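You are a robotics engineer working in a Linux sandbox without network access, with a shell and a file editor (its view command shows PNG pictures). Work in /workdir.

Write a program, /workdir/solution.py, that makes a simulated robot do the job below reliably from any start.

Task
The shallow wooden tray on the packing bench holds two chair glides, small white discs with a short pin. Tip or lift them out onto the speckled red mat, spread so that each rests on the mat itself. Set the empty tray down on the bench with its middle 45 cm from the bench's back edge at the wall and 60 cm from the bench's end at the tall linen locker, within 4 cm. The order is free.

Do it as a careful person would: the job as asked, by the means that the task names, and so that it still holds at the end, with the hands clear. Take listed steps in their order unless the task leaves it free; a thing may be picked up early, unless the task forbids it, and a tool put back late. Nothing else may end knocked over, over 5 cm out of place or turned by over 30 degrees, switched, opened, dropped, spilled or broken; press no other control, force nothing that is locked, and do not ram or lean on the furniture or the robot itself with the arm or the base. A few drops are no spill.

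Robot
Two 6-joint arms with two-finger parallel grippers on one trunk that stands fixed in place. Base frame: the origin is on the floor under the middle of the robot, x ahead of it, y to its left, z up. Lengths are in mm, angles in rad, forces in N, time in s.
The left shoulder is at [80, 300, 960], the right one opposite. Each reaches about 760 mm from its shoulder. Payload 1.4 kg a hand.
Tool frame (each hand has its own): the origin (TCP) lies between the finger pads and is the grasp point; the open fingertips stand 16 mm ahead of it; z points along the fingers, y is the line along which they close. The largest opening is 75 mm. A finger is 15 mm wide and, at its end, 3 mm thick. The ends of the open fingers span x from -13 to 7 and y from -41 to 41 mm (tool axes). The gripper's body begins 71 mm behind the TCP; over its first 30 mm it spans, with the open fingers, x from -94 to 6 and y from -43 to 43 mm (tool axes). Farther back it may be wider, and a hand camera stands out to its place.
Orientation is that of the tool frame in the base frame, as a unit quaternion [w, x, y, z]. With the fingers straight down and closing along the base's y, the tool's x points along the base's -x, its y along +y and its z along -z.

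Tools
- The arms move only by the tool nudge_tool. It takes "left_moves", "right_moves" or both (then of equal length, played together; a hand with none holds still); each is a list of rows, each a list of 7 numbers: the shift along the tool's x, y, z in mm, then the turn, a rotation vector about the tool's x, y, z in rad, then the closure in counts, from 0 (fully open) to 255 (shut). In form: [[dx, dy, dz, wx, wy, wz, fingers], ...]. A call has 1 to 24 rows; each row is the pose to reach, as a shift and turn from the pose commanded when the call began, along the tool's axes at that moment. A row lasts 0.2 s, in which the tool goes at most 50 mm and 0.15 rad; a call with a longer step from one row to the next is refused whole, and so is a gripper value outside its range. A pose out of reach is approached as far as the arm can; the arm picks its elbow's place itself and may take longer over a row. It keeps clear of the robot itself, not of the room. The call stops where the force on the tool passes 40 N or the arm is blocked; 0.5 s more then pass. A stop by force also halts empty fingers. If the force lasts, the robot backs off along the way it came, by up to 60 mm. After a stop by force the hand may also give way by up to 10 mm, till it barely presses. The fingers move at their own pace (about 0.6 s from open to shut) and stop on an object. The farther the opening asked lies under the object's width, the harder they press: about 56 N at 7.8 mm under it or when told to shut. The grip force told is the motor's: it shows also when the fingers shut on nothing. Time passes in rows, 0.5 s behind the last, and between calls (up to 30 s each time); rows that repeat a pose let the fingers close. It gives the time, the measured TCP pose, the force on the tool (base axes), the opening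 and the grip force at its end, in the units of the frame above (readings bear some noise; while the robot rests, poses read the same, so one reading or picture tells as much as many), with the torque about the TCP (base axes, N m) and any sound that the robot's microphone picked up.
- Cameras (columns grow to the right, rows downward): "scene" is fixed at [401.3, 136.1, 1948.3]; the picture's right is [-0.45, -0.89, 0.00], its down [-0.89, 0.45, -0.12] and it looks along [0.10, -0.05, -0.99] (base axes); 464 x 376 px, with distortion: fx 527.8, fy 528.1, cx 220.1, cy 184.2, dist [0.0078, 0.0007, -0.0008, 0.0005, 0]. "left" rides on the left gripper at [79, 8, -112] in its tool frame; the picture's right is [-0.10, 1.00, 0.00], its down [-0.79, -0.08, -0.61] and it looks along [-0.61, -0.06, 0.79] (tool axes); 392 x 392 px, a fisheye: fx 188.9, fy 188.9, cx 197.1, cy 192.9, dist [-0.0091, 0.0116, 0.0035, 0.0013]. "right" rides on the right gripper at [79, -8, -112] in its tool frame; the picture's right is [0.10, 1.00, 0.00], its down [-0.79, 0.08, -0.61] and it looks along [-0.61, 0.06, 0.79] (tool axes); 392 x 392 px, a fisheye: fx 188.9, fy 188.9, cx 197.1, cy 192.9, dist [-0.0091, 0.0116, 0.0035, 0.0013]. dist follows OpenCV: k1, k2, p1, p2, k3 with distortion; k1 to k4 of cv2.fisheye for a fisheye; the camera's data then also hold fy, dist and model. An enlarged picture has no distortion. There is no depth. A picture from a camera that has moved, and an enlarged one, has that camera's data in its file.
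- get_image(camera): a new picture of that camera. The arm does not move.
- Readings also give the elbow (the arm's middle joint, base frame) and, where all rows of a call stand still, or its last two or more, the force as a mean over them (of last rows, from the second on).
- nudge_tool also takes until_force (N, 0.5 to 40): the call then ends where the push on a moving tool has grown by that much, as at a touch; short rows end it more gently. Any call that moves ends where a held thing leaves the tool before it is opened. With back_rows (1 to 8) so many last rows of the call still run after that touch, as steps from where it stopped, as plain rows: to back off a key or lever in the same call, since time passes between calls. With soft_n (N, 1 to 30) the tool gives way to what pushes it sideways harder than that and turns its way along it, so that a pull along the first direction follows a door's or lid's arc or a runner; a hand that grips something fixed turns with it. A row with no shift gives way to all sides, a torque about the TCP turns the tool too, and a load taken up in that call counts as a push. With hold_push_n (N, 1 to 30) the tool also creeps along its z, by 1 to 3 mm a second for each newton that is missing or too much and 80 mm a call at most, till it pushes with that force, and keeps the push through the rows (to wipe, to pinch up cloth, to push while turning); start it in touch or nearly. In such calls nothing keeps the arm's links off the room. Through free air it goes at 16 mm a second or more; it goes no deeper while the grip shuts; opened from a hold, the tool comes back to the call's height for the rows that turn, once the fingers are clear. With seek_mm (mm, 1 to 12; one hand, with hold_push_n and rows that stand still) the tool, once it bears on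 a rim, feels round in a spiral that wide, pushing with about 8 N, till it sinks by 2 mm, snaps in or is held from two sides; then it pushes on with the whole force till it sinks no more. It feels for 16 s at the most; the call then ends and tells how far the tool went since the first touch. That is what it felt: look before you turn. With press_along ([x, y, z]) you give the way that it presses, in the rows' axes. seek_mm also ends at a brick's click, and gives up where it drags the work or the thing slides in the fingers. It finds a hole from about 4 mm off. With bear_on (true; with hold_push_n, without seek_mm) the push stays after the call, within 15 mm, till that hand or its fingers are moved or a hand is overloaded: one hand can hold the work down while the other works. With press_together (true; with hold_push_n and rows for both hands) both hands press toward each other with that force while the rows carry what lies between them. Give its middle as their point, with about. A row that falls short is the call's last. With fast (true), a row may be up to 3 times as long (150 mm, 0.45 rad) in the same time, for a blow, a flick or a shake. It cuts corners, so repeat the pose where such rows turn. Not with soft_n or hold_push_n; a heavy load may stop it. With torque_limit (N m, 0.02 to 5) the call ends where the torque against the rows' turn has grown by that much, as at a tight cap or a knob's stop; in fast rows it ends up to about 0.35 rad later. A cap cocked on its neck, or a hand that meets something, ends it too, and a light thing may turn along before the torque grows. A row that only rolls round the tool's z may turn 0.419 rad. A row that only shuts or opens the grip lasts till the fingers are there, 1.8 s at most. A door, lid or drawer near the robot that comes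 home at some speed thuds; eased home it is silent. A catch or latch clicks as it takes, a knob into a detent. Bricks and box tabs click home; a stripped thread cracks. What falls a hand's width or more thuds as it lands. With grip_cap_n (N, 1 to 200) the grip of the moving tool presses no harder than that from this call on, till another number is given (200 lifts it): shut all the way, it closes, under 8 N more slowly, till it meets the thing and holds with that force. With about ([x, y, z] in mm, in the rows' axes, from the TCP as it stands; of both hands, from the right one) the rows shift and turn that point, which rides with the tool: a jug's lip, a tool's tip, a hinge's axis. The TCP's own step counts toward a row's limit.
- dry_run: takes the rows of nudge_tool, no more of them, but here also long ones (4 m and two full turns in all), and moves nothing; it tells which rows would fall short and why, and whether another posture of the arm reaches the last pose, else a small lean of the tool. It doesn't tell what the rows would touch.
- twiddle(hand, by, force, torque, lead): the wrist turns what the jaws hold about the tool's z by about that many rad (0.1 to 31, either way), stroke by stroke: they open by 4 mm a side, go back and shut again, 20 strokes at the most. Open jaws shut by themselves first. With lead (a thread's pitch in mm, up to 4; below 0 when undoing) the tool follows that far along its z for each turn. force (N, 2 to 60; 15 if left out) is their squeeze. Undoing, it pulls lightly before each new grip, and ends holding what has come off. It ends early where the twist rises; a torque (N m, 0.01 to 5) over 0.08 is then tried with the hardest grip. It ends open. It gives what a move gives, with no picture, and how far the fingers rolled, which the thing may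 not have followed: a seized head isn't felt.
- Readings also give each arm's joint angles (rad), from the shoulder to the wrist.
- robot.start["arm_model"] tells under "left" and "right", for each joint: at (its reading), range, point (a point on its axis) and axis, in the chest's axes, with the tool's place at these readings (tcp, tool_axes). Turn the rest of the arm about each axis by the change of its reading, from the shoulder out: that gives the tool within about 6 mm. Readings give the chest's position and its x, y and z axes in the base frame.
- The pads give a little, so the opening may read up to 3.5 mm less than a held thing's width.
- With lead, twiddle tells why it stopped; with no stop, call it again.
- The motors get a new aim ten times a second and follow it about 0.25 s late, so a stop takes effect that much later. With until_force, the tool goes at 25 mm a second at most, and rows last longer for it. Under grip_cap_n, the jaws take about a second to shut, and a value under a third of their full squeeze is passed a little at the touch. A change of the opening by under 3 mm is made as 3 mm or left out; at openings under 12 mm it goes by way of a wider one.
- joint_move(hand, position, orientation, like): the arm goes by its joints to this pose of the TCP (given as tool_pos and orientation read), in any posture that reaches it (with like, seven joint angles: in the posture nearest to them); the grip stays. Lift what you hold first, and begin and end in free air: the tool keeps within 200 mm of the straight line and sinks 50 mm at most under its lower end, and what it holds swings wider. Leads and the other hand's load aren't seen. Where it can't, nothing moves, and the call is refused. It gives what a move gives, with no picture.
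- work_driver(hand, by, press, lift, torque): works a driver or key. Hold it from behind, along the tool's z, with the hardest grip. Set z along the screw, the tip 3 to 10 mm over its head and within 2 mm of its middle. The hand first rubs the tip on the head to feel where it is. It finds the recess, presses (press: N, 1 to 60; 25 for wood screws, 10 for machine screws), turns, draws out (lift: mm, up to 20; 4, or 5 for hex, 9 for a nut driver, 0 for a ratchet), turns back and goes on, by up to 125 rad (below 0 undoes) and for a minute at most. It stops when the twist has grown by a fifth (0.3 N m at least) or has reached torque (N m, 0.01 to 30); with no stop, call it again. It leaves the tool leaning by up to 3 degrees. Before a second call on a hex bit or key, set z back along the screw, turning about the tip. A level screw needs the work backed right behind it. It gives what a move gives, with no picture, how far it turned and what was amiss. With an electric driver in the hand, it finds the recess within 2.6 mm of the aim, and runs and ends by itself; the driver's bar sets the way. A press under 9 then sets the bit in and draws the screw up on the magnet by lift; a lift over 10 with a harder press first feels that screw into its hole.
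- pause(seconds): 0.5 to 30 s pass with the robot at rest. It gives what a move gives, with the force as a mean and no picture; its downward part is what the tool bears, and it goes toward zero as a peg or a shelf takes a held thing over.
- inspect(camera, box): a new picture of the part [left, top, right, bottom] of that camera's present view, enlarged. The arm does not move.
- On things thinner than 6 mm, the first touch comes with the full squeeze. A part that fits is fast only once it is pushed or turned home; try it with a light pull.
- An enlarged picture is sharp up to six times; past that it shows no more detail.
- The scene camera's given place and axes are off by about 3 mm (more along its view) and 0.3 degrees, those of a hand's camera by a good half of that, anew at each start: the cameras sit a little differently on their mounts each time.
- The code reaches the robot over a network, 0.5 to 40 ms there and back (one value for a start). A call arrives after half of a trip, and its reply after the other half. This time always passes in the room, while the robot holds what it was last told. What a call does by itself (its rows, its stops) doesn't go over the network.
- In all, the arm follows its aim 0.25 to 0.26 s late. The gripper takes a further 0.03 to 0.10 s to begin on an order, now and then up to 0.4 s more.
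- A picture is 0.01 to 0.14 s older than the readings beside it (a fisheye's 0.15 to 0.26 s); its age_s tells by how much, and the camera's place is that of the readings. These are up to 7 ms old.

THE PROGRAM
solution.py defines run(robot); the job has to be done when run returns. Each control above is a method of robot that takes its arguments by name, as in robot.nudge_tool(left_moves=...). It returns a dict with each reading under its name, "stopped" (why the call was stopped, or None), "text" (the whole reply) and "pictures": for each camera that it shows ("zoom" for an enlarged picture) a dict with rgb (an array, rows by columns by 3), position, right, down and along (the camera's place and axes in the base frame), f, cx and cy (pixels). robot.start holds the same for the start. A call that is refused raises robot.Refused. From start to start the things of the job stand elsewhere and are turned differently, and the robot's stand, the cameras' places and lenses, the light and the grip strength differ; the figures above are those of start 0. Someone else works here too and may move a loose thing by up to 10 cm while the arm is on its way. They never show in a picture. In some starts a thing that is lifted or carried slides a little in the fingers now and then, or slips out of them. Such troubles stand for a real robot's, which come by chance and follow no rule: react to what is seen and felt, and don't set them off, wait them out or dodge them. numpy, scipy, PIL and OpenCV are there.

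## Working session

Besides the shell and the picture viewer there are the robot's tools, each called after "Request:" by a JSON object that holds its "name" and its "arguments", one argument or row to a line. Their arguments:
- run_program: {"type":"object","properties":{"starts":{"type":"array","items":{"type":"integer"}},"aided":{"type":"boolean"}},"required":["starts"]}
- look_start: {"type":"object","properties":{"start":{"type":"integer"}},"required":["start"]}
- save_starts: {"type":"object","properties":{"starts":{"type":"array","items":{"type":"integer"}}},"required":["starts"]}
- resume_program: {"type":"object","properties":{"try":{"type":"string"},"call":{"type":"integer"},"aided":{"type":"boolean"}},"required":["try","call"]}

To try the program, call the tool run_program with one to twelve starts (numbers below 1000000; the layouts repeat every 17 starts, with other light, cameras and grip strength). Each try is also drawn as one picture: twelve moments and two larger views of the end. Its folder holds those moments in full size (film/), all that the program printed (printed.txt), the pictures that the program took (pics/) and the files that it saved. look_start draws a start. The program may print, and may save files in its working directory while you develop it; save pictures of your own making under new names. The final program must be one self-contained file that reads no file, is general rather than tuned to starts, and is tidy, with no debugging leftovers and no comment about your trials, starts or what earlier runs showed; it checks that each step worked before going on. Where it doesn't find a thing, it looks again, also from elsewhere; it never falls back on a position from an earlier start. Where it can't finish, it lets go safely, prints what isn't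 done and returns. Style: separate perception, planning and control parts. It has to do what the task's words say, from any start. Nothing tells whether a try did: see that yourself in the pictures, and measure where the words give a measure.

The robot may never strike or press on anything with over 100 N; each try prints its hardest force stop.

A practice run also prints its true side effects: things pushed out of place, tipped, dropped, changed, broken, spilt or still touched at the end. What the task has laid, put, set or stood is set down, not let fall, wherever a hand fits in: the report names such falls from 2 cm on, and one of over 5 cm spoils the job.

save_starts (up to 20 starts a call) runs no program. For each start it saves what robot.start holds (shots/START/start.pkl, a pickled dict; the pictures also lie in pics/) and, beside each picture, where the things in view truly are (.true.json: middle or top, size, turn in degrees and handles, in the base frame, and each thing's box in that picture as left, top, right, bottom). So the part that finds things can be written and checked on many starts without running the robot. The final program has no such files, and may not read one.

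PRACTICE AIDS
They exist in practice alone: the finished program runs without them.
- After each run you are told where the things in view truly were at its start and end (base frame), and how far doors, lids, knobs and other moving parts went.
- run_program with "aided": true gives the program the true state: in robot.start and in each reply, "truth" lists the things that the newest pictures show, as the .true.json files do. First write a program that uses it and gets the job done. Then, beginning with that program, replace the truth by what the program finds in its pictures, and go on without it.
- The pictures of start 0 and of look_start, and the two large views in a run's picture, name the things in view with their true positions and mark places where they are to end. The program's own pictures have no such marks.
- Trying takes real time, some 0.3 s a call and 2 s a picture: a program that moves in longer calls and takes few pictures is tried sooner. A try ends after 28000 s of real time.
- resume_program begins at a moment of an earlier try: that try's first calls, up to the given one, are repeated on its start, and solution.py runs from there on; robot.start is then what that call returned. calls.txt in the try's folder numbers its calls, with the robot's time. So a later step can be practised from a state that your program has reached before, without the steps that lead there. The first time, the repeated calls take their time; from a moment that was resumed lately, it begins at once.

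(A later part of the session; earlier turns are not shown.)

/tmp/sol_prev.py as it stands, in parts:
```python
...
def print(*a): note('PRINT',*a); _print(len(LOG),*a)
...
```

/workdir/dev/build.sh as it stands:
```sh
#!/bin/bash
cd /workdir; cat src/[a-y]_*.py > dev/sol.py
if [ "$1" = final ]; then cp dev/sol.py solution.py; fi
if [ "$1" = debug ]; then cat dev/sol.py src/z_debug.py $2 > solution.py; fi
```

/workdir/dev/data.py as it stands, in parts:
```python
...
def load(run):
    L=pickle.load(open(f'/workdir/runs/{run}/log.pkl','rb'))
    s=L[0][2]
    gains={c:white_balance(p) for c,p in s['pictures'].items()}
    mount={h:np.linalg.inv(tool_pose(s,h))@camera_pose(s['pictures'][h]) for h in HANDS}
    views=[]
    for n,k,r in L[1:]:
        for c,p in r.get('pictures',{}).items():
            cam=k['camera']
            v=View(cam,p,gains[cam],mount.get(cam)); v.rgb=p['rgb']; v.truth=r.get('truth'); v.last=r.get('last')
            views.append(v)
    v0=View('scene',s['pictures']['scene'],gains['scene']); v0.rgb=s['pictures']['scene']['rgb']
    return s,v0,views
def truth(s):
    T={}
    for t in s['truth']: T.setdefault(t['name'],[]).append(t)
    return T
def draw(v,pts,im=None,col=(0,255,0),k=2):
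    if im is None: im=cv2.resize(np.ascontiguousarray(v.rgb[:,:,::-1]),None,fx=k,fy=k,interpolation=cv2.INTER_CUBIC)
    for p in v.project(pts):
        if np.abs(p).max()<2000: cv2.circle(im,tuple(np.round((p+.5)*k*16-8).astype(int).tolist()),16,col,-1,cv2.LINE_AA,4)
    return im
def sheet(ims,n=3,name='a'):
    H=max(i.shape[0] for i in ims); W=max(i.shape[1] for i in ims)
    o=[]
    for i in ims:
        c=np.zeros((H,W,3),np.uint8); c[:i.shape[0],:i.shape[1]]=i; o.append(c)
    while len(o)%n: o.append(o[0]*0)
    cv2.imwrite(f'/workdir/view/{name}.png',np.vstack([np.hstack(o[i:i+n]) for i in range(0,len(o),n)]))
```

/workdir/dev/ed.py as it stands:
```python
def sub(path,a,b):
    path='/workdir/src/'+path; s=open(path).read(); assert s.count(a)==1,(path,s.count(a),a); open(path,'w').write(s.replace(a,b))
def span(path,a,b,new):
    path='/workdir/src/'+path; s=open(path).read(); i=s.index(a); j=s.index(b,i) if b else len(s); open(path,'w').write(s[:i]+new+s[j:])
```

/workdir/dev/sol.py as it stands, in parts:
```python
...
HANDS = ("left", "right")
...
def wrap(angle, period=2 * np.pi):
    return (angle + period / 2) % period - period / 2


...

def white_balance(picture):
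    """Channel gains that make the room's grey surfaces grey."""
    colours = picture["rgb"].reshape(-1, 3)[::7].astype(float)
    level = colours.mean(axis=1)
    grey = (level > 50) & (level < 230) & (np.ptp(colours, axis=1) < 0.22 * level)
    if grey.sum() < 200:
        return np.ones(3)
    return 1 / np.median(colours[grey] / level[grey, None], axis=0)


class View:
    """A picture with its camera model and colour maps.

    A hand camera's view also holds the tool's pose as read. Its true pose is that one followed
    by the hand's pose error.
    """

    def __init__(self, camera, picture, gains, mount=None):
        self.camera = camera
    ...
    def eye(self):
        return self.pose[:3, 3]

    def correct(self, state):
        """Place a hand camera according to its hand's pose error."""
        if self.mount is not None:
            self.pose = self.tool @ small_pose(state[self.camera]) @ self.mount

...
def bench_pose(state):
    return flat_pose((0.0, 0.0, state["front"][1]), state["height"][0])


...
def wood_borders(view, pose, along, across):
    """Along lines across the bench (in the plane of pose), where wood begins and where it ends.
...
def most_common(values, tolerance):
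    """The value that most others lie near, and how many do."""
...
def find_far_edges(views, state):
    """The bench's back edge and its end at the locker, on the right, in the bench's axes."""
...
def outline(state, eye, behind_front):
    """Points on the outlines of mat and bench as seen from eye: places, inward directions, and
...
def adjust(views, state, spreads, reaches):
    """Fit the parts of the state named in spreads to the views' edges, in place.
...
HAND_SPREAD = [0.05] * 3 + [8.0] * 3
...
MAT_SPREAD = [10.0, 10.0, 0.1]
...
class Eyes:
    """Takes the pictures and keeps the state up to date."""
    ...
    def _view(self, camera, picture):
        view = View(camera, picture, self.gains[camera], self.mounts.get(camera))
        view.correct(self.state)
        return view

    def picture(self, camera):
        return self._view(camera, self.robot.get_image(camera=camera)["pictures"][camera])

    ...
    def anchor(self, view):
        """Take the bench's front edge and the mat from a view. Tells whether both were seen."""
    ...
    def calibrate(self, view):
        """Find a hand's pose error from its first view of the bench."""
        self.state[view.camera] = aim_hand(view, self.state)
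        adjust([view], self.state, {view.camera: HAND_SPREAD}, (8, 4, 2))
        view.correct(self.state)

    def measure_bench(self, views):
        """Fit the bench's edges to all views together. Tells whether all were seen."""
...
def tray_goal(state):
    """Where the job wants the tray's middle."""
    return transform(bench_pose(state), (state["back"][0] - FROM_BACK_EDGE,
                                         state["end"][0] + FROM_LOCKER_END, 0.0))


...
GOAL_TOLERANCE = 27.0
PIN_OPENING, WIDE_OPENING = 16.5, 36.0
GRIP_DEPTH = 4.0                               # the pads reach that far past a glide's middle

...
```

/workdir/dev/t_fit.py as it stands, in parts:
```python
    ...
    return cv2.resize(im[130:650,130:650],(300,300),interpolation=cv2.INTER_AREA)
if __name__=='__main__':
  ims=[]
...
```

View /workdir/view/a.png

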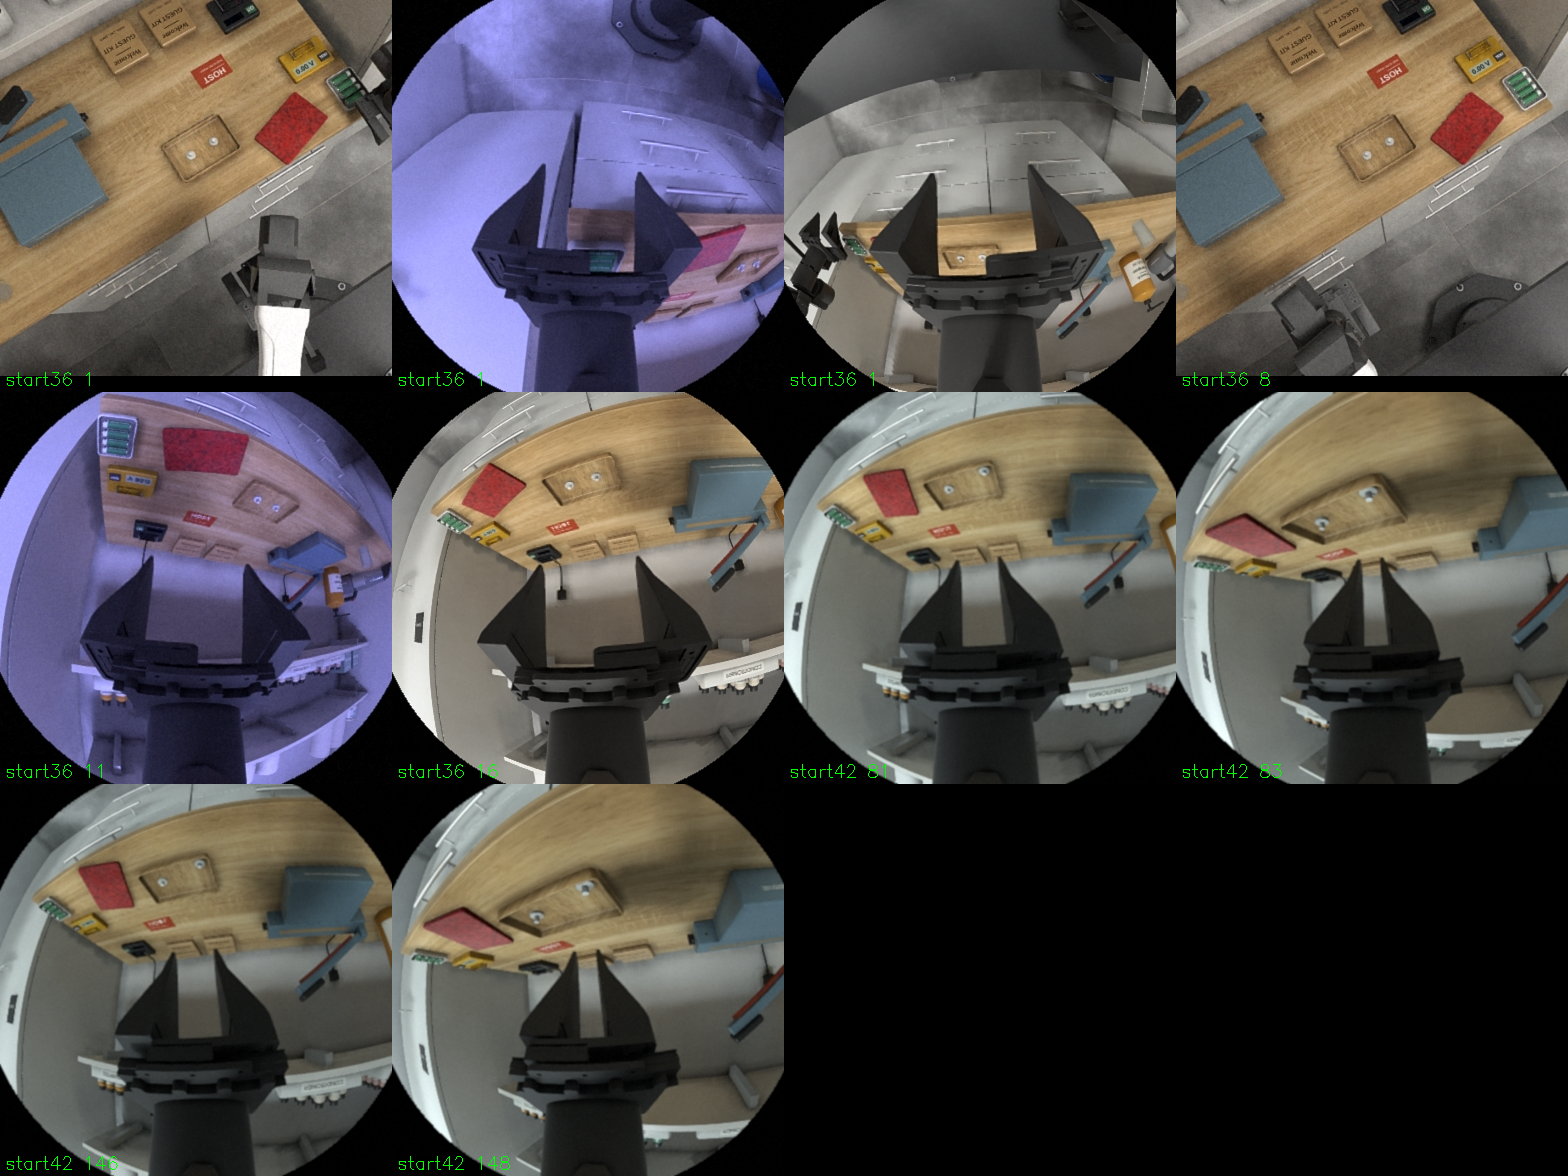

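Request:
{"name": "save_starts", "arguments": {
  "starts": [200,201,202,203,204,205,206,207,208,209,210,211,212,213,214,215,216,217,218,219]
}}

```text
shots/200: start.pkl, pics/000_scene.true.json, pics/000_right.true.json, pics/000_left.true.json
shots/201: start.pkl, pics/000_scene.true.json, pics/000_right.true.json, pics/000_left.true.json
shots/202: start.pkl, pics/000_scene.true.json, pics/000_right.true.json, pics/000_left.true.json
shots/203: start.pkl, pics/000_scene.true.json, pics/000_right.true.json, pics/000_left.true.json
shots/204: start.pkl, pics/000_scene.true.json, pics/000_right.true.json, pics/000_left.true.json
shots/205: start.pkl, pics/000_scene.true.json, pics/000_right.true.json, pics/000_left.true.json
shots/206: start.pkl, pics/000_scene.true.json, pics/000_right.true.json, pics/000_left.true.json
shots/207: start.pkl, pics/000_scene.true.json, pics/000_right.true.json, pics/000_left.true.json
shots/208: start.pkl, pics/000_scene.true.json, pics/000_right.true.json, pics/000_left.true.json
shots/209: start.pkl, pics/000_scene.true.json, pics/000_right.true.json, pics/000_left.true.json
shots/210: start.pkl, pics/000_scene.true.json, pics/000_right.true.json, pics/000_left.true.json
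shots/211: start.pkl, pics/000_scene.true.json, pics/000_right.true.json, pics/000_left.true.json
shots/212: start.pkl, pics/000_scene.true.json, pics/000_right.true.json, pics/000_left.true.json
shots/213: start.pkl, pics/000_scene.true.json, pics/000_right.true.json, pics/000_left.true.json
shots/214: start.pkl, pics/000_scene.true.json, pics/000_right.true.json, pics/000_left.true.json
shots/215: start.pkl, pics/000_scene.true.json, pics/000_right.true.json, pics/000_left.true.json
shots/216: start.pkl, pics/000_scene.true.json, pics/000_right.true.json, pics/000_left.true.json
shots/217: start.pkl, pics/000_scene.true.json, pics/000_right.true.json, pics/000_left.true.json
shots/218: start.pkl, pics/000_scene.true.json, pics/000_right.true.json, pics/000_left.true.json
shots/219: start.pkl, pics/000_scene.true.json, pics/000_right.true.json, pics/000_left.true.json
```

Request:
{"name": "save_starts", "arguments": {
  "starts": [220,221,222,223,224,225,226,227,228,229,230,231,232,233,234,235,236,237,238,239]
}}

```text
shots/220: start.pkl, pics/000_scene.true.json, pics/000_right.true.json, pics/000_left.true.json
shots/221: start.pkl, pics/000_scene.true.json, pics/000_right.true.json, pics/000_left.true.json
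shots/222: start.pkl, pics/000_scene.true.json, pics/000_right.true.json, pics/000_left.true.json
shots/223: start.pkl, pics/000_scene.true.json, pics/000_right.true.json, pics/000_left.true.json
shots/224: start.pkl, pics/000_scene.true.json, pics/000_right.true.json, pics/000_left.true.json
shots/225: start.pkl, pics/000_scene.true.json, pics/000_right.true.json, pics/000_left.true.json
shots/226: start.pkl, pics/000_scene.true.json, pics/000_right.true.json, pics/000_left.true.json
shots/227: start.pkl, pics/000_scene.true.json, pics/000_right.true.json, pics/000_left.true.json
shots/228: start.pkl, pics/000_scene.true.json, pics/000_right.true.json, pics/000_left.true.json
shots/229: start.pkl, pics/000_scene.true.json, pics/000_right.true.json, pics/000_left.true.json
shots/230: start.pkl, pics/000_scene.true.json, pics/000_right.true.json, pics/000_left.true.json
shots/231: start.pkl, pics/000_scene.true.json, pics/000_right.true.json, pics/000_left.true.json
shots/232: start.pkl, pics/000_scene.true.json, pics/000_right.true.json, pics/000_left.true.json
shots/233: start.pkl, pics/000_scene.true.json, pics/000_right.true.json, pics/000_left.true.json
shots/234: start.pkl, pics/000_scene.true.json, pics/000_right.true.json, pics/000_left.true.json
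shots/235: start.pkl, pics/000_scene.true.json, pics/000_right.true.json, pics/000_left.true.json
shots/236: start.pkl, pics/000_scene.true.json, pics/000_right.true.json, pics/000_left.true.json
shots/237: start.pkl, pics/000_scene.true.json, pics/000_right.true.json, pics/000_left.true.json
shots/238: start.pkl, pics/000_scene.true.json, pics/000_right.true.json, pics/000_left.true.json
shots/239: start.pkl, pics/000_scene.true.json, pics/000_right.true.json, pics/000_left.true.json
```

Request:
{"name": "save_starts", "arguments": {
  "starts": [240,241,242,243,244,245,246,247,248,249,250,251,252,253,254,255,256,257,258,259]
}}

```text
shots/240: start.pkl, pics/000_scene.true.json, pics/000_right.true.json, pics/000_left.true.json
shots/241: start.pkl, pics/000_scene.true.json, pics/000_right.true.json, pics/000_left.true.json
shots/242: start.pkl, pics/000_scene.true.json, pics/000_right.true.json, pics/000_left.true.json
shots/243: start.pkl, pics/000_scene.true.json, pics/000_right.true.json, pics/000_left.true.json
shots/244: start.pkl, pics/000_scene.true.json, pics/000_right.true.json, pics/000_left.true.json
shots/245: start.pkl, pics/000_scene.true.json, pics/000_right.true.json, pics/000_left.true.json
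shots/246: start.pkl, pics/000_scene.true.json, pics/000_right.true.json, pics/000_left.true.json
shots/247: start.pkl, pics/000_scene.true.json, pics/000_right.true.json, pics/000_left.true.json
shots/248: start.pkl, pics/000_scene.true.json, pics/000_right.true.json, pics/000_left.true.json
shots/249: start.pkl, pics/000_scene.true.json, pics/000_right.true.json, pics/000_left.true.json
shots/250: start.pkl, pics/000_scene.true.json, pics/000_right.true.json, pics/000_left.true.json
shots/251: start.pkl, pics/000_scene.true.json, pics/000_right.true.json, pics/000_left.true.json
shots/252: start.pkl, pics/000_scene.true.json, pics/000_right.true.json, pics/000_left.true.json
shots/253: start.pkl, pics/000_scene.true.json, pics/000_right.true.json, pics/000_left.true.json
shots/254: start.pkl, pics/000_scene.true.json, pics/000_right.true.json, pics/000_left.true.json
shots/255: start.pkl, pics/000_scene.true.json, pics/000_right.true.json, pics/000_left.true.json
shots/256: start.pkl, pics/000_scene.true.json, pics/000_right.true.json, pics/000_left.true.json
shots/257: start.pkl, pics/000_scene.true.json, pics/000_right.true.json, pics/000_left.true.json
shots/258: start.pkl, pics/000_scene.true.json, pics/000_right.true.json, pics/000_left.true.json
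shots/259: start.pkl, pics/000_scene.true.json, pics/000_right.true.json, pics/000_left.true.json
```

Request:
{"name": "save_starts", "arguments": {
  "starts": [260,261,262,263,264,265,266,267,268,269,270,271,272,273,274,275,276,277,278,36]
}}

```text
shots/260: start.pkl, pics/000_scene.true.json, pics/000_right.true.json, pics/000_left.true.json
shots/261: start.pkl, pics/000_scene.true.json, pics/000_right.true.json, pics/000_left.true.json
shots/262: start.pkl, pics/000_scene.true.json, pics/000_right.true.json, pics/000_left.true.json
shots/263: start.pkl, pics/000_scene.true.json, pics/000_right.true.json, pics/000_left.true.json
shots/264: start.pkl, pics/000_scene.true.json, pics/000_right.true.json, pics/000_left.true.json
shots/265: start.pkl, pics/000_scene.true.json, pics/000_right.true.json, pics/000_left.true.json
shots/266: start.pkl, pics/000_scene.true.json, pics/000_right.true.json, pics/000_left.true.json
shots/267: start.pkl, pics/000_scene.true.json, pics/000_right.true.json, pics/000_left.true.json
shots/268: start.pkl, pics/000_scene.true.json, pics/000_right.true.json, pics/000_left.true.json
shots/269: start.pkl, pics/000_scene.true.json, pics/000_right.true.json, pics/000_left.true.json
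shots/270: start.pkl, pics/000_scene.true.json, pics/000_right.true.json, pics/000_left.true.json
shots/271: start.pkl, pics/000_scene.true.json, pics/000_right.true.json, pics/000_left.true.json
shots/272: start.pkl, pics/000_scene.true.json, pics/000_right.true.json, pics/000_left.true.json
shots/273: start.pkl, pics/000_scene.true.json, pics/000_right.true.json, pics/000_left.true.json
shots/274: start.pkl, pics/000_scene.true.json, pics/000_right.true.json, pics/000_left.true.json
shots/275: start.pkl, pics/000_scene.true.json, pics/000_right.true.json, pics/000_left.true.json
shots/276: start.pkl, pics/000_scene.true.json, pics/000_right.true.json, pics/000_left.true.json
shots/277: start.pkl, pics/000_scene.true.json, pics/000_right.true.json, pics/000_left.true.json
shots/278: start.pkl, pics/000_scene.true.json, pics/000_right.true.json, pics/000_left.true.json
shots/36: start.pkl, pics/000_scene.true.json, pics/000_right.true.json, pics/000_left.true.json
```

```bash
cd /workdir/dev && ls ../shots | wc -l && cat > t_cast.py <<'EOF'
from data import *
S={int(d.split('/')[-2]):pickle.load(open(d,'rb')) for d in glob.glob('/workdir/shots/*/start.pkl')}
if __name__=='__main__':
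    rows=[]
    for n,s in sorted(S.items()):
        for c,p in s['pictures'].items():
            px=p['rgb'].reshape(-1,3).astype(float); lv=px.mean(1); ok=(lv>50)&(px.max(1)<245)
            ch=np.median(px[ok]/lv[ok,None],0)
            g=cv2.cvtColor(p['rgb'],cv2.COLOR_RGB2GRAY).astype(np.float32)
            noise=np.median(np.abs(g-cv2.medianBlur(g,3))[g>50]); noise=np.mean(np.clip(np.abs(g-cv2.GaussianBlur(g,(0,0),1))[g>50],0,6))
            rows.append((n,c,*ch,np.percentile(lv,75),(px.max(1)>250).mean(),noise))
    for cam in ('scene','left','right'):
        a=np.array([r[2:] for r in rows if r[1]==cam]); np.set_printoptions(precision=2)
        print(cam,'r g b p75 sat noise'); print(np.percentile(a,[0,3,10,50,90,97,100],axis=0))
    print([(r[0],r[1],np.round(r[2:5],2).tolist()) for r in rows if r[1]!='scene' and np.ptp(r[2:5])>0.2])
    ims=[]
    for n,s in sorted(S.items()):
        if n>=200: ims.append(np.hstack([cv2.resize(s['pictures'][c]['rgb'][:,:,::-1],(64,64),interpolation=cv2.INTER_AREA) for c in ('scene','left','right')])); cv2.putText(ims[-1],str(n),(2,60),0,0.4,(0,255,0),1)
    sheet(ims,8)
EOF
python t_cast.py
```

```text
117
scene r g b p75 sat noise
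[[  0.94   0.98   0.85 118.67   0.     1.31]
 [  0.98   0.99   0.87 120.     0.     1.38]
 [  1.01   1.     0.89 126.33   0.     1.61]
 [  1.04   1.01   0.95 142.     0.     1.92]
 [  1.1    1.03   0.99 163.27   0.03   2.17]
 [  1.12   1.03   1.   174.39   0.06   2.34]
 [  1.14   1.04   1.03 194.67   0.11   2.59]]
left r g b p75 sat noise
[[  0.95   0.98   0.87 111.33   0.     1.2 ]
 [  0.97   0.99   0.91 117.15   0.     1.37]
 [  0.99   1.     0.92 123.33   0.     1.47]
 [  1.03   1.01   0.96 139.     0.     1.7 ]
 [  1.07   1.02   1.01 158.73   0.     2.1 ]
 [  1.08   1.02   1.02 177.05   0.04   2.15]
 [  1.12   1.03   1.04 189.67   0.08   2.17]]
right r g b p75 sat noise
[[  0.84   0.84   0.85  80.67   0.     1.03]
 [  0.97   0.99   0.9  118.76   0.     1.11]
 [  0.98   1.     0.92 126.33   0.     1.18]
 [  1.02   1.01   0.97 140.33   0.     1.47]
 [  1.08   1.02   1.01 162.13   0.     1.78]
 [  1.09   1.02   1.03 176.69   0.     2.03]
 [  1.16   1.03   1.32 184.67   0.09   2.17]]
[(2, 'left', [1.12, 1.01, 0.87]), (36, 'right', [0.84, 0.84, 1.32]), (201, 'right', [1.15, 0.99, 0.87]), (264, 'right', [1.16, 0.99, 0.85]), (264, 'left', [1.1, 1.01, 0.89]), (266, 'left', [1.11, 0.98, 0.9])]
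```

View /workdir/view/a.png

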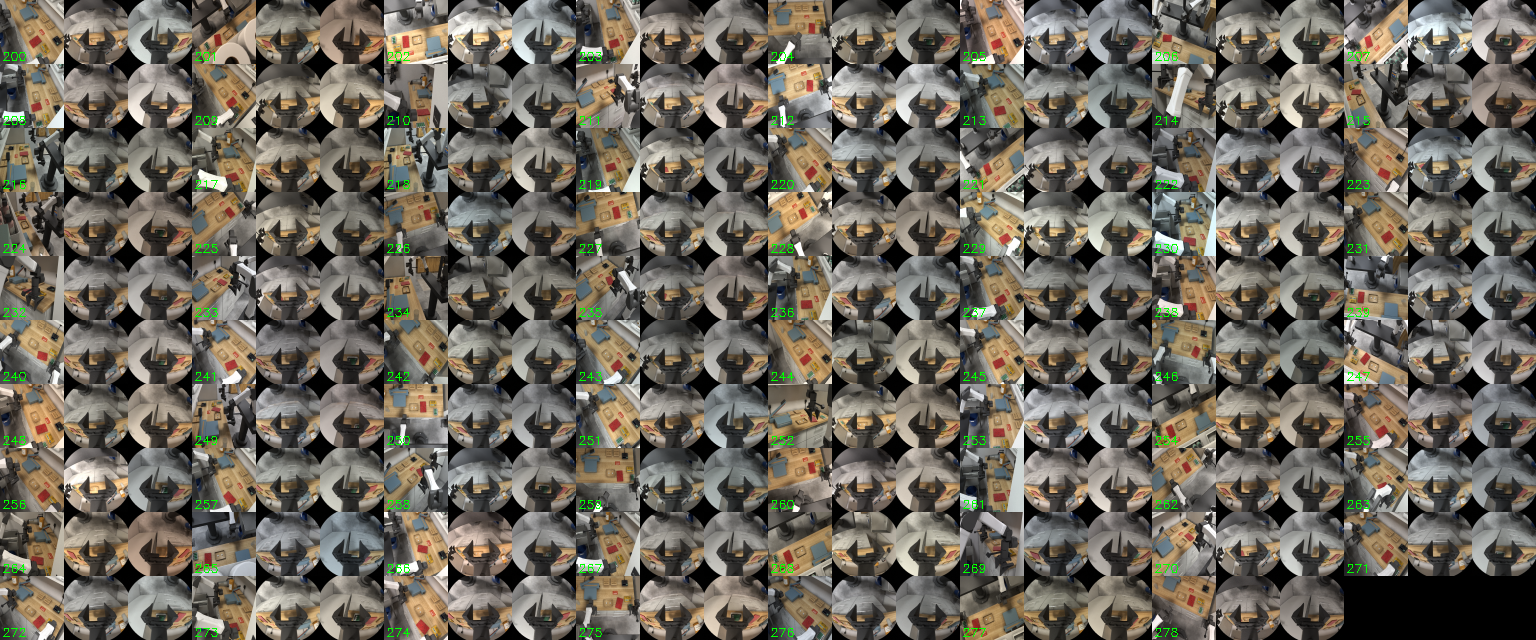

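```bash
cd /workdir/dev && cp sol.py /tmp/sol_old.py && cat > /tmp/e3.py <<'EOF'
from ed import *
span('b_view.py','def white_balance','class View','''def white_balance(picture):
    """Channel gains that make the room's grey surfaces grey. They are most of what is cooler in
    colour than the wood."""
    colours = picture["rgb"].reshape(-1, 3)[::7].astype(float)
    colours = colours[(colours.mean(axis=1) > 40) & (colours.max(axis=1) < 250)]
    tints = colours / colours.mean(axis=1, keepdims=True)
    rank = np.argsort(np.argsort(tints[:, 2] - tints[:, 0])) / len(tints)
    cast = np.median(tints[(rank > 0.6) & (rank < 0.8)], axis=0)
    return 1 / np.median(tints[np.ptp(tints / cast, axis=1) < 0.22], axis=0)


''')
sub('g_job.py','PIN_OPENING, WIDE_OPENING = 16.5, 36.0','PIN_OPENING, WIDE_OPENING = 15.0, 36.0')
sub('g_job.py','GRIP_DEPTH = 4.0 ','GRIP_DEPTH = 2.5 ')
EOF
PYTHONPATH=$PYTHONPATH:. python /tmp/e3.py; ./build.sh; cp /tmp/sol_old.py sol_old.py; python - <<'EOF'
from t_cast import *
import sol_old
np.set_printoptions(precision=2)
for n,s in sorted(S.items()):
    for c,p in s['pictures'].items():
        a,b=white_balance(p),sol_old.white_balance(p)
        if np.abs(a-b).max()>0.025: print(n,c,a,b)
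EOF
rm sol_old.py
cat > t_resurvey.py <<'EOF'
from data import *
import sol,os
class Fake:
    def __init__(s,L): s.start=L[0][2]; s.pics=[(k['camera'],r) for n,k,r in L[1:] if n=='get_image']
    def get_image(s,camera):
        c,r=s.pics.pop(0); assert c==camera,(c,camera); return r
def resurvey(run,use_scene=True):
    L=pickle.load(open(f'/workdir/runs/{run}/log.pkl','rb')); f=Fake(L); e=Eyes(f)
    sc=e.picture('scene'); views=[sc] if use_scene and e.anchor(sc) else []
    for h in ('right','left'):
        v=e.picture(h)
        if views or e.anchor(v): e.calibrate(v); views.append(v)
    ok=e.measure_bench(views)
    return e,views,ok,L
if __name__=='__main__':
  for d in sorted(glob.glob('/workdir/runs/0*')):
    run=d.split('/')[-1]
    if not any(run.startswith(a) for a in sys.argv[1:]) or not os.path.exists(d+'/notes.txt'): continue
    e,views,ok,L=resurvey(run); T={}
    for n,k,r in L[:20]:
        for t in r.get('truth',[]): T[t['name']]=t
    b=T['packing bench']['top']; st=e.state
    print(run,ok,len(views),'goal',tray_goal(st)[:2]-(b[0]-20,b[1]+130),'mat',st['mat'][:2]-T['scouring pad']['centre'][:2],'front %.1f depth %.1f'%(st['front'][0]-b[0]+100,st['back'][0]-st['front'][0]),'yaw %.1f'%np.degrees(st['front'][1]))
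EOF
python t_resurvey.py 009 010 011 012
```

```text
36 right [1.2  1.2  0.75] [0.93 1.12 0.96]
201 right [0.87 1.01 1.15] [1. 1. 1.]
264 right [0.86 1.02 1.17] [1. 1. 1.]
009_start17 True 3 goal [1.9 4.3] mat [4.5 3. ] front 6.6 depth 525.7 yaw 0.1
010_start10 True 3 goal [-4.8 -1.1] mat [-3.7 -0.4] front -0.4 depth 524.8 yaw -0.2
010_start16 True 3 goal [-7.7  1.4] mat [-5.6 -0.1] front -4.8 depth 526.2 yaw -0.2
010_start4 True 3 goal [-7.8 -7. ] mat [-5.6 -6.2] front -3.5 depth 526.0 yaw 0.1
010_start5 True 3 goal [7.4 3. ] mat [3.3 3.5] front 5.9 depth 530.7 yaw -0.2
011_start1 True 3 goal [-5.8  0.9] mat [-3.1  0.3] front -0.6 depth 525.1 yaw 0.1
011_start16 True 3 goal [-6.7  1.4] mat [-5.8 -0.1] front -4.8 depth 527.1 yaw -0.2
011_start4 True 3 goal [-7.7 -6.9] mat [-5.6 -6.2] front -3.4 depth 525.9 yaw 0.1
012_start18 True 3 goal [6.4 3.4] mat [6.3 2.8] front 9.7 depth 527.8 yaw 0.2
012_start36 True 3 goal [-20.8   1.1] mat [0.  0.4] front 2.5 depth 507.4 yaw 0.1
012_start37 True 3 goal [1.8 3.7] mat [2.5 2.8] front 5.1 depth 527.1 yaw 0.1
012_start40 True 3 goal [ 5.6 -2.3] mat [4.9 0.9] front 7.3 depth 528.2 yaw -0.0
012_start41 True 3 goal [-10.4  -1. ] mat [-5.   1.8] front -2.7 depth 523.6 yaw 0.2
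012_start42 True 3 goal [-1.4 -4.4] mat [ 2.1 -3.3] front 2.8 depth 527.0 yaw 0.3
```

```bash
cd /workdir/dev && cat > t_showsurvey.py <<'EOF'
from t_resurvey import *
ims=[]
for run in sys.argv[1:]:
    e,views,ok,L=resurvey(run); pics=[r['pictures'][k['camera']] for n,k,r in L[1:] if n=='get_image'][:3]
    for v,p in zip(views,pics):
        v.correct(e.state); v.rgb=np.clip(p['rgb']*e.gains[v.camera],0,255).astype(np.uint8)
        im=draw(v,outline(e.state,v.eye,v.eye[0]>e.state['front'][0])[0],k=2)
        ims.append(im[:752,:784] if v.camera=='scene' else im[:420])
        if v.camera!='scene':
            m=np.dstack([v.wood*120,v.wood*180,v.wood*200+v.red*255]).clip(0,255).astype(np.uint8)
            ims[-1]=np.vstack([ims[-1][:380],cv2.resize(m,None,fx=2,fy=2,interpolation=0)[:372]])
    for v in views[1:]:
        print(run,v.camera,find_far_edges([v],e.state),e.state[v.camera]*([57.3]*3+[1]*3))
ims=[cv2.resize(i,None,fx=0.66,fy=0.66,interpolation=cv2.INTER_AREA) if 0 else i for i in ims]
sheet(ims[1:],2)
EOF
python t_showsurvey.py 012_start36
```

```text
012_start36 right {'back': array([976.5]), 'end': array([-318.])} [-0.2 -0.5  1.5 -4.   3.  -6.8]
012_start36 left {'back': array([970.5]), 'end': array([-321.])} [ 0.3  0.4  0.3 -0.6  4.7  1. ]
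```

View /workdir/view/a.png

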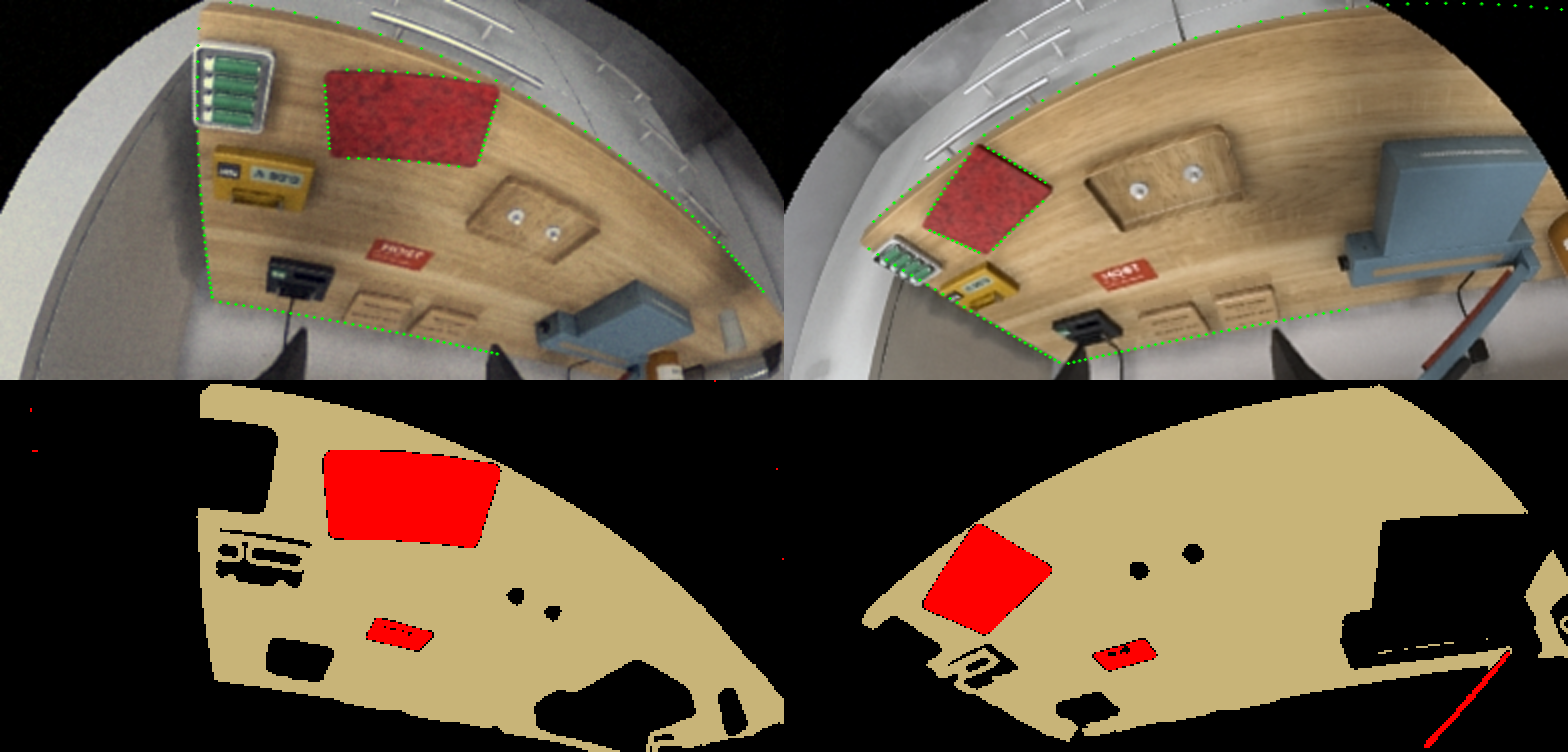

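```bash
cd /workdir/dev && python - <<'EOF'
from t_resurvey import *
ims=[]
for run in ('012_start36','012_start41'):
    e,views,ok,L=resurvey(run); v=views[0]; p=[r['pictures'][k['camera']] for n,k,r in L[1:] if n=='get_image'][0]; v.rgb=p['rgb']
    T=truth(L[0][2]); b=T['packing bench'][0]['top']
    im=draw(v,outline(e.state,v.eye,v.eye[0]>e.state['front'][0])[0],k=2)
    im=draw(v,np.column_stack([np.full(30,b[0]+430),np.linspace(-300,500,30),np.full(30,860)]),im,(0,0,255))
    ims.append(im); print(v.eye)
sheet([cv2.resize(i,None,fx=.85,fy=.85) for i in ims],2)
EOF
cat ../shots/36/pics/000_scene.true.json | head -c 1500
```

```text
[ 291.1  226.3 1934.2]
[ 407.6 -624.9 1523.8]
{"time_s": 0.0, "things": [{"name": "chair glide", "centre": [600.0, 107.0, 871.0], "size": [20.0, 20.0, 15.0], "yaw": 90.0, "tilt": 0, "foot_top_z": [864.0, 879.0], "box": [186, 151, 196, 160]}, {"name": "scouring pad", "centre": [533.0, -120.0, 864.0], "size": [150.0, 100.0, 9.0], "yaw": 107.0, "tilt": 0, "foot_top_z": [860.0, 869.0], "box": [254, 92, 328, 165]}, {"name": "chair glide", "centre": [600.0, 47.0, 871.0], "size": [20.0, 20.0, 15.0], "yaw": 90.0, "tilt": 0, "foot_top_z": [864.0, 879.0], "box": [209, 138, 218, 146]}, {"name": "capsule dish", "centre": [600.0, 77.0, 869.0], "size": [150.0, 100.0, 18.0], "yaw": 90.0, "tilt": 0, "foot_top_z": [860.0, 878.0], "box": [163, 114, 241, 183]}, {"name": "packing bench", "top": [570.0, 150.0, 860.0], "size": [840.0, 170.0], "yaw": -90.0}, {"name": "rechargeable battery", "centre": [513.0, -283.0, 871.0], "size": [50.0, 14.0, 14.0], "yaw": -90.0, "tilt": 15, "foot_top_z": [862.0, 879.0], "box": [345, 90, 365, 105]}, {"name": "rechargeable battery", "centre": [532.0, -283.0, 871.0], "size": [50.0, 14.0, 14.0], "yaw": -90.0, "tilt": 15, "foot_top_z":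 [862.0, 879.0], "box": [340, 83, 360, 99]}, {"name": "battery tray", "centre": [540.0, -283.0, 867.0], "size": [70.0, 90.0, 14.0], "yaw": -90.0, "tilt": 0, "foot_top_z": [860.0, 874.0], "box": [325, 67, 370, 111]}, {"name": "rechargeable battery", "centre": [551.0, -283.0, 871.0], "size": [50.0, 14.0, 14.0], "yaw": -90.0, "tilt": 15, "foot_top_z": [862.0, 879.0], "box": [335, 77, 
```

View /workdir/view/a.png

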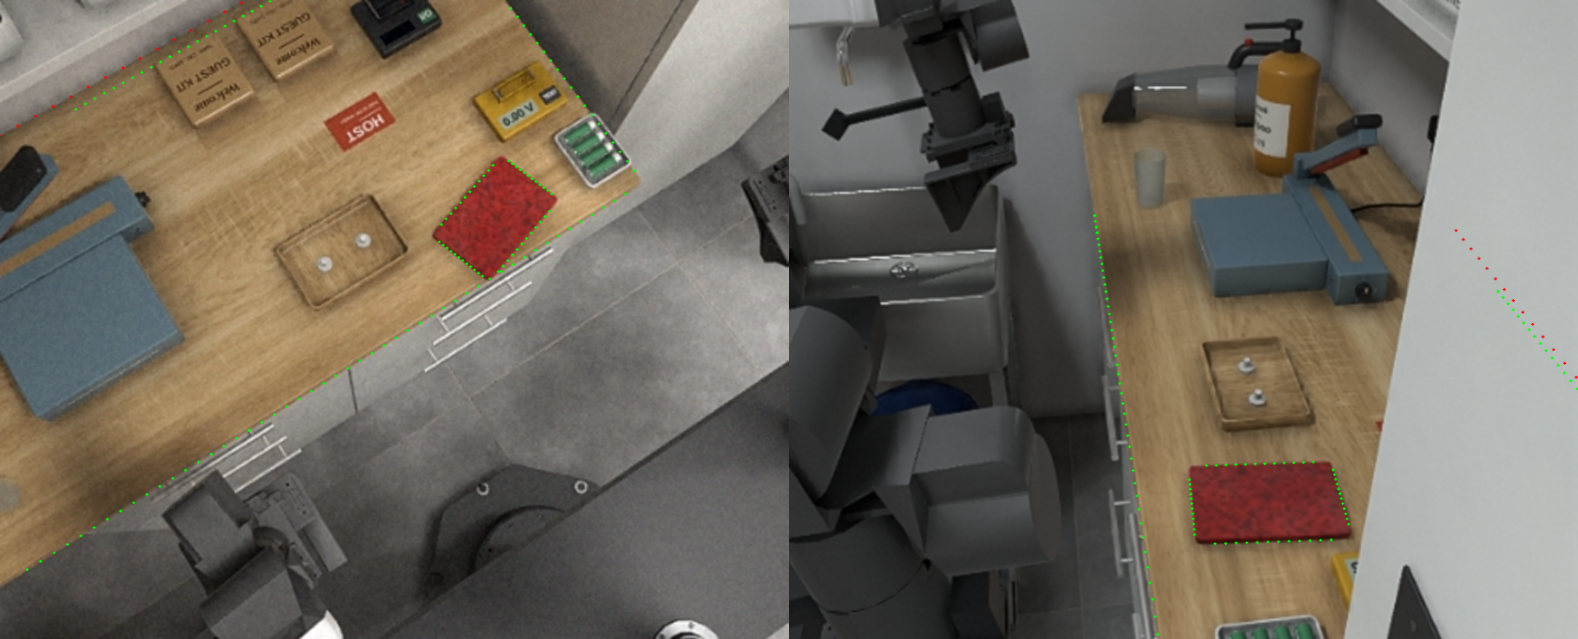

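Request:
{"name": "look_start", "arguments": {
  "start": 36
}}

```text
clock: 0.0
left_tool_pos: [234.7, 141.7, 1034.2]
left_orientation: [0.003, 0.002, 1.0, 0.0]
left_wrist_force: [0.6, 1.4, 0.0]
left_torque: [0.01, -0.02, -0.05]
left_width: 74.9
left_grip_force: 0.2
left_joint angles: [0.63, 0.007, 0.0, 1.602, 1.527, 1.576, 0.625]
left_elbow: [78.1, 286.9, 1224.1]
right_tool_pos: [396.4, -300.1, 884.0]
right_orientation: [-0.002, -0.005, 1.0, -0.004]
right_wrist_force: [-0.3, 0.0, 0.3]
right_torque: [-0.04, 0.02, 0.01]
right_width: 74.9
right_grip_force: 0.1
right_joint angles: [0.003, 0.468, 0.0, 1.63, 1.047, 1.578, -0.005]
right_elbow: [198.8, -299.0, 1195.9]
chest position: [0.0, -0.0, 959.8]
chest axes: [[1.0, 0.0, 0.0], [0.0, 1.0, 0.0], [0.0, 0.0, 1.0]]
pictures: runs/021_start36/pics/000_scene.png, runs/021_start36/pics/000_right.png, runs/021_start36/pics/000_left.png
```

```bash
cd /workdir/dev && cat > t_conv.py <<'EOF'
from t_resurvey import *
import copy
def prep(run):
    L=pickle.load(open(f'/workdir/runs/{run}/log.pkl','rb')); f=Fake(L); e=Eyes(f)
    sc=e.picture('scene'); views=[sc] if e.anchor(sc) else []
    for h in ('right','left'):
        v=e.picture(h); e.calibrate(v); views.append(v)
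    b=truth(L[0][2])['packing bench'][0]['top']
    return e,views,b
SP={"front": [10.0, 0.03, 4.0], "back": [30.0], "end": [30.0], "mat": MAT_SPREAD, **{hand: HAND_SPREAD for hand in HANDS}}
if __name__=='__main__':
  for run in sys.argv[1:]:
    e,views,b=prep(run)
    print(run,'cal',[(e.state[h]*([57.3]*3+[1]*3)) for h in HANDS])
    print('  per view',[ (lambda d:None if d is None else (d['back'][0]-b[0]-430,d['end'][0]-b[1]+470))(find_far_edges([v],e.state)) for v in views])
    e.state.update(find_far_edges(views[1:],e.state))
    for name,d,reaches,vs in (('now',0,(5,3,2),views),('long',0,(8,6,5,4,3,3,2,2),views),('true init',None,(8,5,3,2),views)):
        st=copy.deepcopy(e.state)
        if d is None: st['back']=np.array([b[0]+430.])
        n=adjust(vs,st,SP,reaches)
        print('  ',name,n,'depth %.1f end %.1f'%(st['back'][0]-st['front'][0],st['end'][0]-b[1]+470),st['front'],[(st[h]*([57.3]*3+[1]*3)) for h in HANDS])
EOF
python t_conv.py 012_start36 012_start41 012_start18
```

```text
012_start36 cal [array([-0.4,  0.8,  0.3, -3. ,  4.1, -5.8]), array([-1.1, -0.8,  1.6, -3.1, -1.4, -7.1])]
  per view [(np.float64(-2.2354930243229774), np.float64(-1.0)), (np.float64(-23.235493024322977), np.float64(5.0)), (np.float64(-23.235493024322977), np.float64(5.0))]
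   now [114, 136, 142] depth 507.4 end -0.2 [472.5   0.   32.1] [array([ 0.3,  0.4,  0.3, -0.6,  4.7,  1. ]), array([-0.2, -0.5,  1.5, -4. ,  3. , -6.8])]
   long [129, 140, 146] depth 527.1 end -0.2 [472.4   0.   31.2] [array([-0.5, -0.4,  0.5,  2.2,  1.8, -4. ]), array([-0.3, -1.7,  1.3,  1.2,  3. , -8.4])]
   true init [127, 141, 145] depth 527.1 end -0.2 [472.4   0.   31. ] [array([-0.5, -0.4,  0.5,  2.2,  1.9, -4. ]), array([-0.3, -1.7,  1.3,  1.3,  2.9, -8.4])]
012_start41 cal [array([-0.9,  0.5, -1.4, -0.9,  1.1, -9.4]), array([  0.8,   3.5,  -1.8,   2.5,  -0.8, -10.1])]
  per view [None, (np.float64(-25.518846461432304), np.float64(-3.0)), (np.float64(-16.518846461432304), np.float64(0.0))]
   now [91, 146, 132] depth 523.6 end -3.2 [467.3   0.   32.1] [array([-0.4,  0.1, -1.5,  1.3,  3.6, -6.7]), array([ 1.4,  3.1, -2.1,  3.7,  3.4, -8.7])]
   long [91, 149, 132] depth 523.6 end -2.5 [467.3   0.   32. ] [array([-0.5,  0.1, -1.5,  1.3,  3.3, -6.6]), array([ 1.1,  2.8, -2. ,  6. ,  1.7, -7.8])]
   true init [91, 146, 132] depth 524.1 end -3.2 [467.4   0.   32.2] [array([-0.4,  0.1, -1.5,  1.5,  3.3, -6.9]), array([ 1.4,  3.1, -2.1,  3.7,  3.7, -8.6])]
012_start18 cal [array([-0.9,  2. ,  3.8, -1.1,  9. ,  0.6]), array([ 1.9,  0.2, -1.7, -5.5, -0.4,  0.5])]
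  per view [None, (np.float64(-4.381835270182592), np.float64(2.0)), (np.float64(-4.381835270182592), np.float64(2.0))]
   now [112, 164, 141] depth 527.8 end 1.4 [479.7   0.   35. ] [array([-0.7,  1.6,  3.7,  1.3, 10.3,  1.3]), array([ 2. ,  0.2, -1.6, -5.2, -0.6, -0.1])]
   long [114, 164, 141] depth 527.8 end 1.0 [479.7   0.   35. ] [array([-0.6,  1.6,  3.7,  1.2, 10.5,  1.4]), array([ 2. ,  0.2, -1.6, -5.5, -0.5, -0.5])]
   true init [114, 164, 141] depth 527.9 end 1.0 [479.6   0.   35. ] [array([-0.7,  1.6,  3.7,  1.2, 10.5,  1.2]), array([ 2. ,  0.2, -1.6, -5.4, -0.8, -0.6])]
```

```bash
cd /workdir/dev && cat > t_anchor.py <<'EOF'
from t_cast import *
from multiprocessing import Pool
class R: pass
def one(n):
    s=S[n]; r=R(); r.start=s; e=Eyes(r); v=e._view('scene',s['pictures']['scene'])
    T={}
    for c in ('left','right','scene'):
        for t in json.load(open(f'/workdir/shots/{n}/pics/000_{c}.true.json'))['things']: T[t['name']]=t
    ok=e.anchor(v)
    if not ok: return n,v.eye,None
    st=e.state; b=T.get('packing bench',{'top':[np.nan]*3})['top']; m=T['scouring pad']
    pts=wood_borders(v,bench_pose(st),np.arange(-300,500,8.0),np.arange(st['front'][0],st['front'][0]+900,3.0))[1][:,0]
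    back,votes=most_common(pts,10.0)
    return n,v.eye,(st['front'][0]-b[0]+100,np.degrees(st['front'][1]),*(st['mat'][:2]-m['centre'][:2]),wrap(np.degrees(st['mat'][2])-m['yaw'],180),back-st['front'][0] if votes>=12 else 0,votes)
res=Pool(4).map(one,sorted(S))
a=np.array([r[2] for r in res if r[2]])
print(len(a),len(res)); print(np.nanpercentile(a,[0,5,50,95,100],axis=0))
for n,eye,r in res:
    if r is None or max(map(abs,(r[0],r[2],r[3])))>13 or abs(r[1])>1 or abs(r[4])>3: print(n,eye,r and np.array(r))
print(np.sort(a[:,5]).round().astype(int))
EOF
nproc; python t_anchor.py
```

```text
2
114 117
[[ -7.6  -0.6  -8.4  -8.9  -1.    0.    6. ]
 [ -4.3  -0.3  -5.5  -6.   -0.6 135.   16.3]
 [  1.9  -0.    0.    0.8  -0.1 519.   61. ]
 [  9.6   0.3   6.7   8.1   0.6 528.   89.3]
 [ 17.4   0.5  13.2  14.7   0.9 528.   96. ]]
211 [-109.1  634.2 1582.8] None
214 [ -90.3 -583.9 1165.5] None
232 [  24.5 -665.5 1207.5] None
233 [  23.2  732.6 1544. ] [ 16.4  -0.   10.4  -2.8  -0.2 522.   83. ]
234 [ 671.1  973.6 1353.3] [  8.4   0.1   6.5  14.7   0.3 129.   32. ]
235 [  10.   630.1 1691.1] [ 17.4   0.2  13.2  -1.8  -0.2 522.   81. ]
[  0   0   0 129 132 135 135 135 138 168 207 249 252 255 264 288 294 294 309 324 342 343 348 366 369 378 387 396 414 414 495 507 510 513 513 516 516 516 516 516 516 519 519 519 519 519 519 519 519
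 519 519 519 519 519 519 519 519 519 519 519 519 519 519 522 522 522 522 522 522 522 522 522 522 522 522 522 522 522 522 522 522 522 522 525 525 525 525 525 525 525 525 525 525 525 525 525 525 525
 525 525 525 525 525 525 525 528 528 528 528 528 528 528 528 528]
```

```bash
cd /workdir/dev && cat > t_conv2.py <<'EOF'
from t_conv import *
from multiprocessing import Pool
def one(run):
    e,views,b=prep(run); out=run
    e.state.update(find_far_edges(views[1:],e.state))
    for name,reaches,extra,vs in (('now',(5,3,2),{},views),('long',(8,6,4,3,2),{},views),('height',(8,6,4,3,2),{'height':[8.0]},views),('noscene',(8,6,4,3,2),{},views[1:])):
        st=copy.deepcopy(e.state); t=time.time()
        n=adjust(vs,st,{**SP,**extra},reaches)
        out+=' | %s d %.0f w %.0f'%(name,st['back'][0]-st['front'][0],st['mat'][1]-st['end'][0]-(truth(pickle.load(open(f'/workdir/runs/{run}/log.pkl','rb'))[0][2])['scouring pad'][0]['centre'][1]-b[1]+470))+(' h %.0f'%st['height'][0] if extra else '')
    return out+' t %.1f'%(time.time()-t)
runs=[d.split('/')[-1] for d in sorted(glob.glob('/workdir/runs/0*')) if any(d.split('/')[-1].startswith(a) for a in sys.argv[1:])]
print('\n'.join(Pool(2).map(one,runs)))
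EOF
python t_conv2.py 009 010 011_start1 012
```

```text
009_start17 | now d 526 w -0 | long d 526 w -0 | height d 526 w -0 h 860 | noscene d 524 w 1 t 0.4
010_start10 | now d 525 w -1 | long d 525 w -1 | height d 525 w -1 h 863 | noscene d 524 w 2 t 0.5
010_start16 | now d 526 w -4 | long d 526 w -3 | height d 526 w -5 h 867 | noscene d 523 w 1 t 0.3
010_start4 | now d 526 w 1 | long d 526 w 1 | height d 523 w 0 h 865 | noscene d 523 w 1 t 0.4
010_start5 | now d 531 w -1 | long d 531 w -1 | height d 524 w -3 h 871 | noscene d 520 w -1 t 0.4
011_start1 | now d 525 w 0 | long d 525 w 0 | height d 522 w -1 h 865 | noscene d 522 w 0 t 0.4
011_start16 | now d 527 w -4 | long d 527 w -4 | height d 527 w -5 h 867 | noscene d 523 w 2 t 0.3
012_start18 | now d 528 w 1 | long d 528 w 2 | height d 524 w 1 h 866 | noscene d 524 w 1 t 0.3
012_start36 | now d 507 w 1 | long d 527 w 1 | height d 524 w 0 h 866 | noscene d 521 w 1 t 0.4
012_start37 | now d 527 w 0 | long d 527 w 0 | height d 523 w -1 h 867 | noscene d 522 w 3 t 0.3
012_start40 | now d 528 w 3 | long d 528 w 2 | height d 524 w 2 h 865 | noscene d 522 w 6 t 0.3
012_start41 | now d 524 w 5 | long d 524 w 5 | height d 524 w 5 h 864 | noscene d 523 w 7 t 0.4
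012_start42 | now d 527 w 4 | long d 527 w 4 | height d 526 w 2 h 871 | noscene d 524 w 6 t 0.3
```

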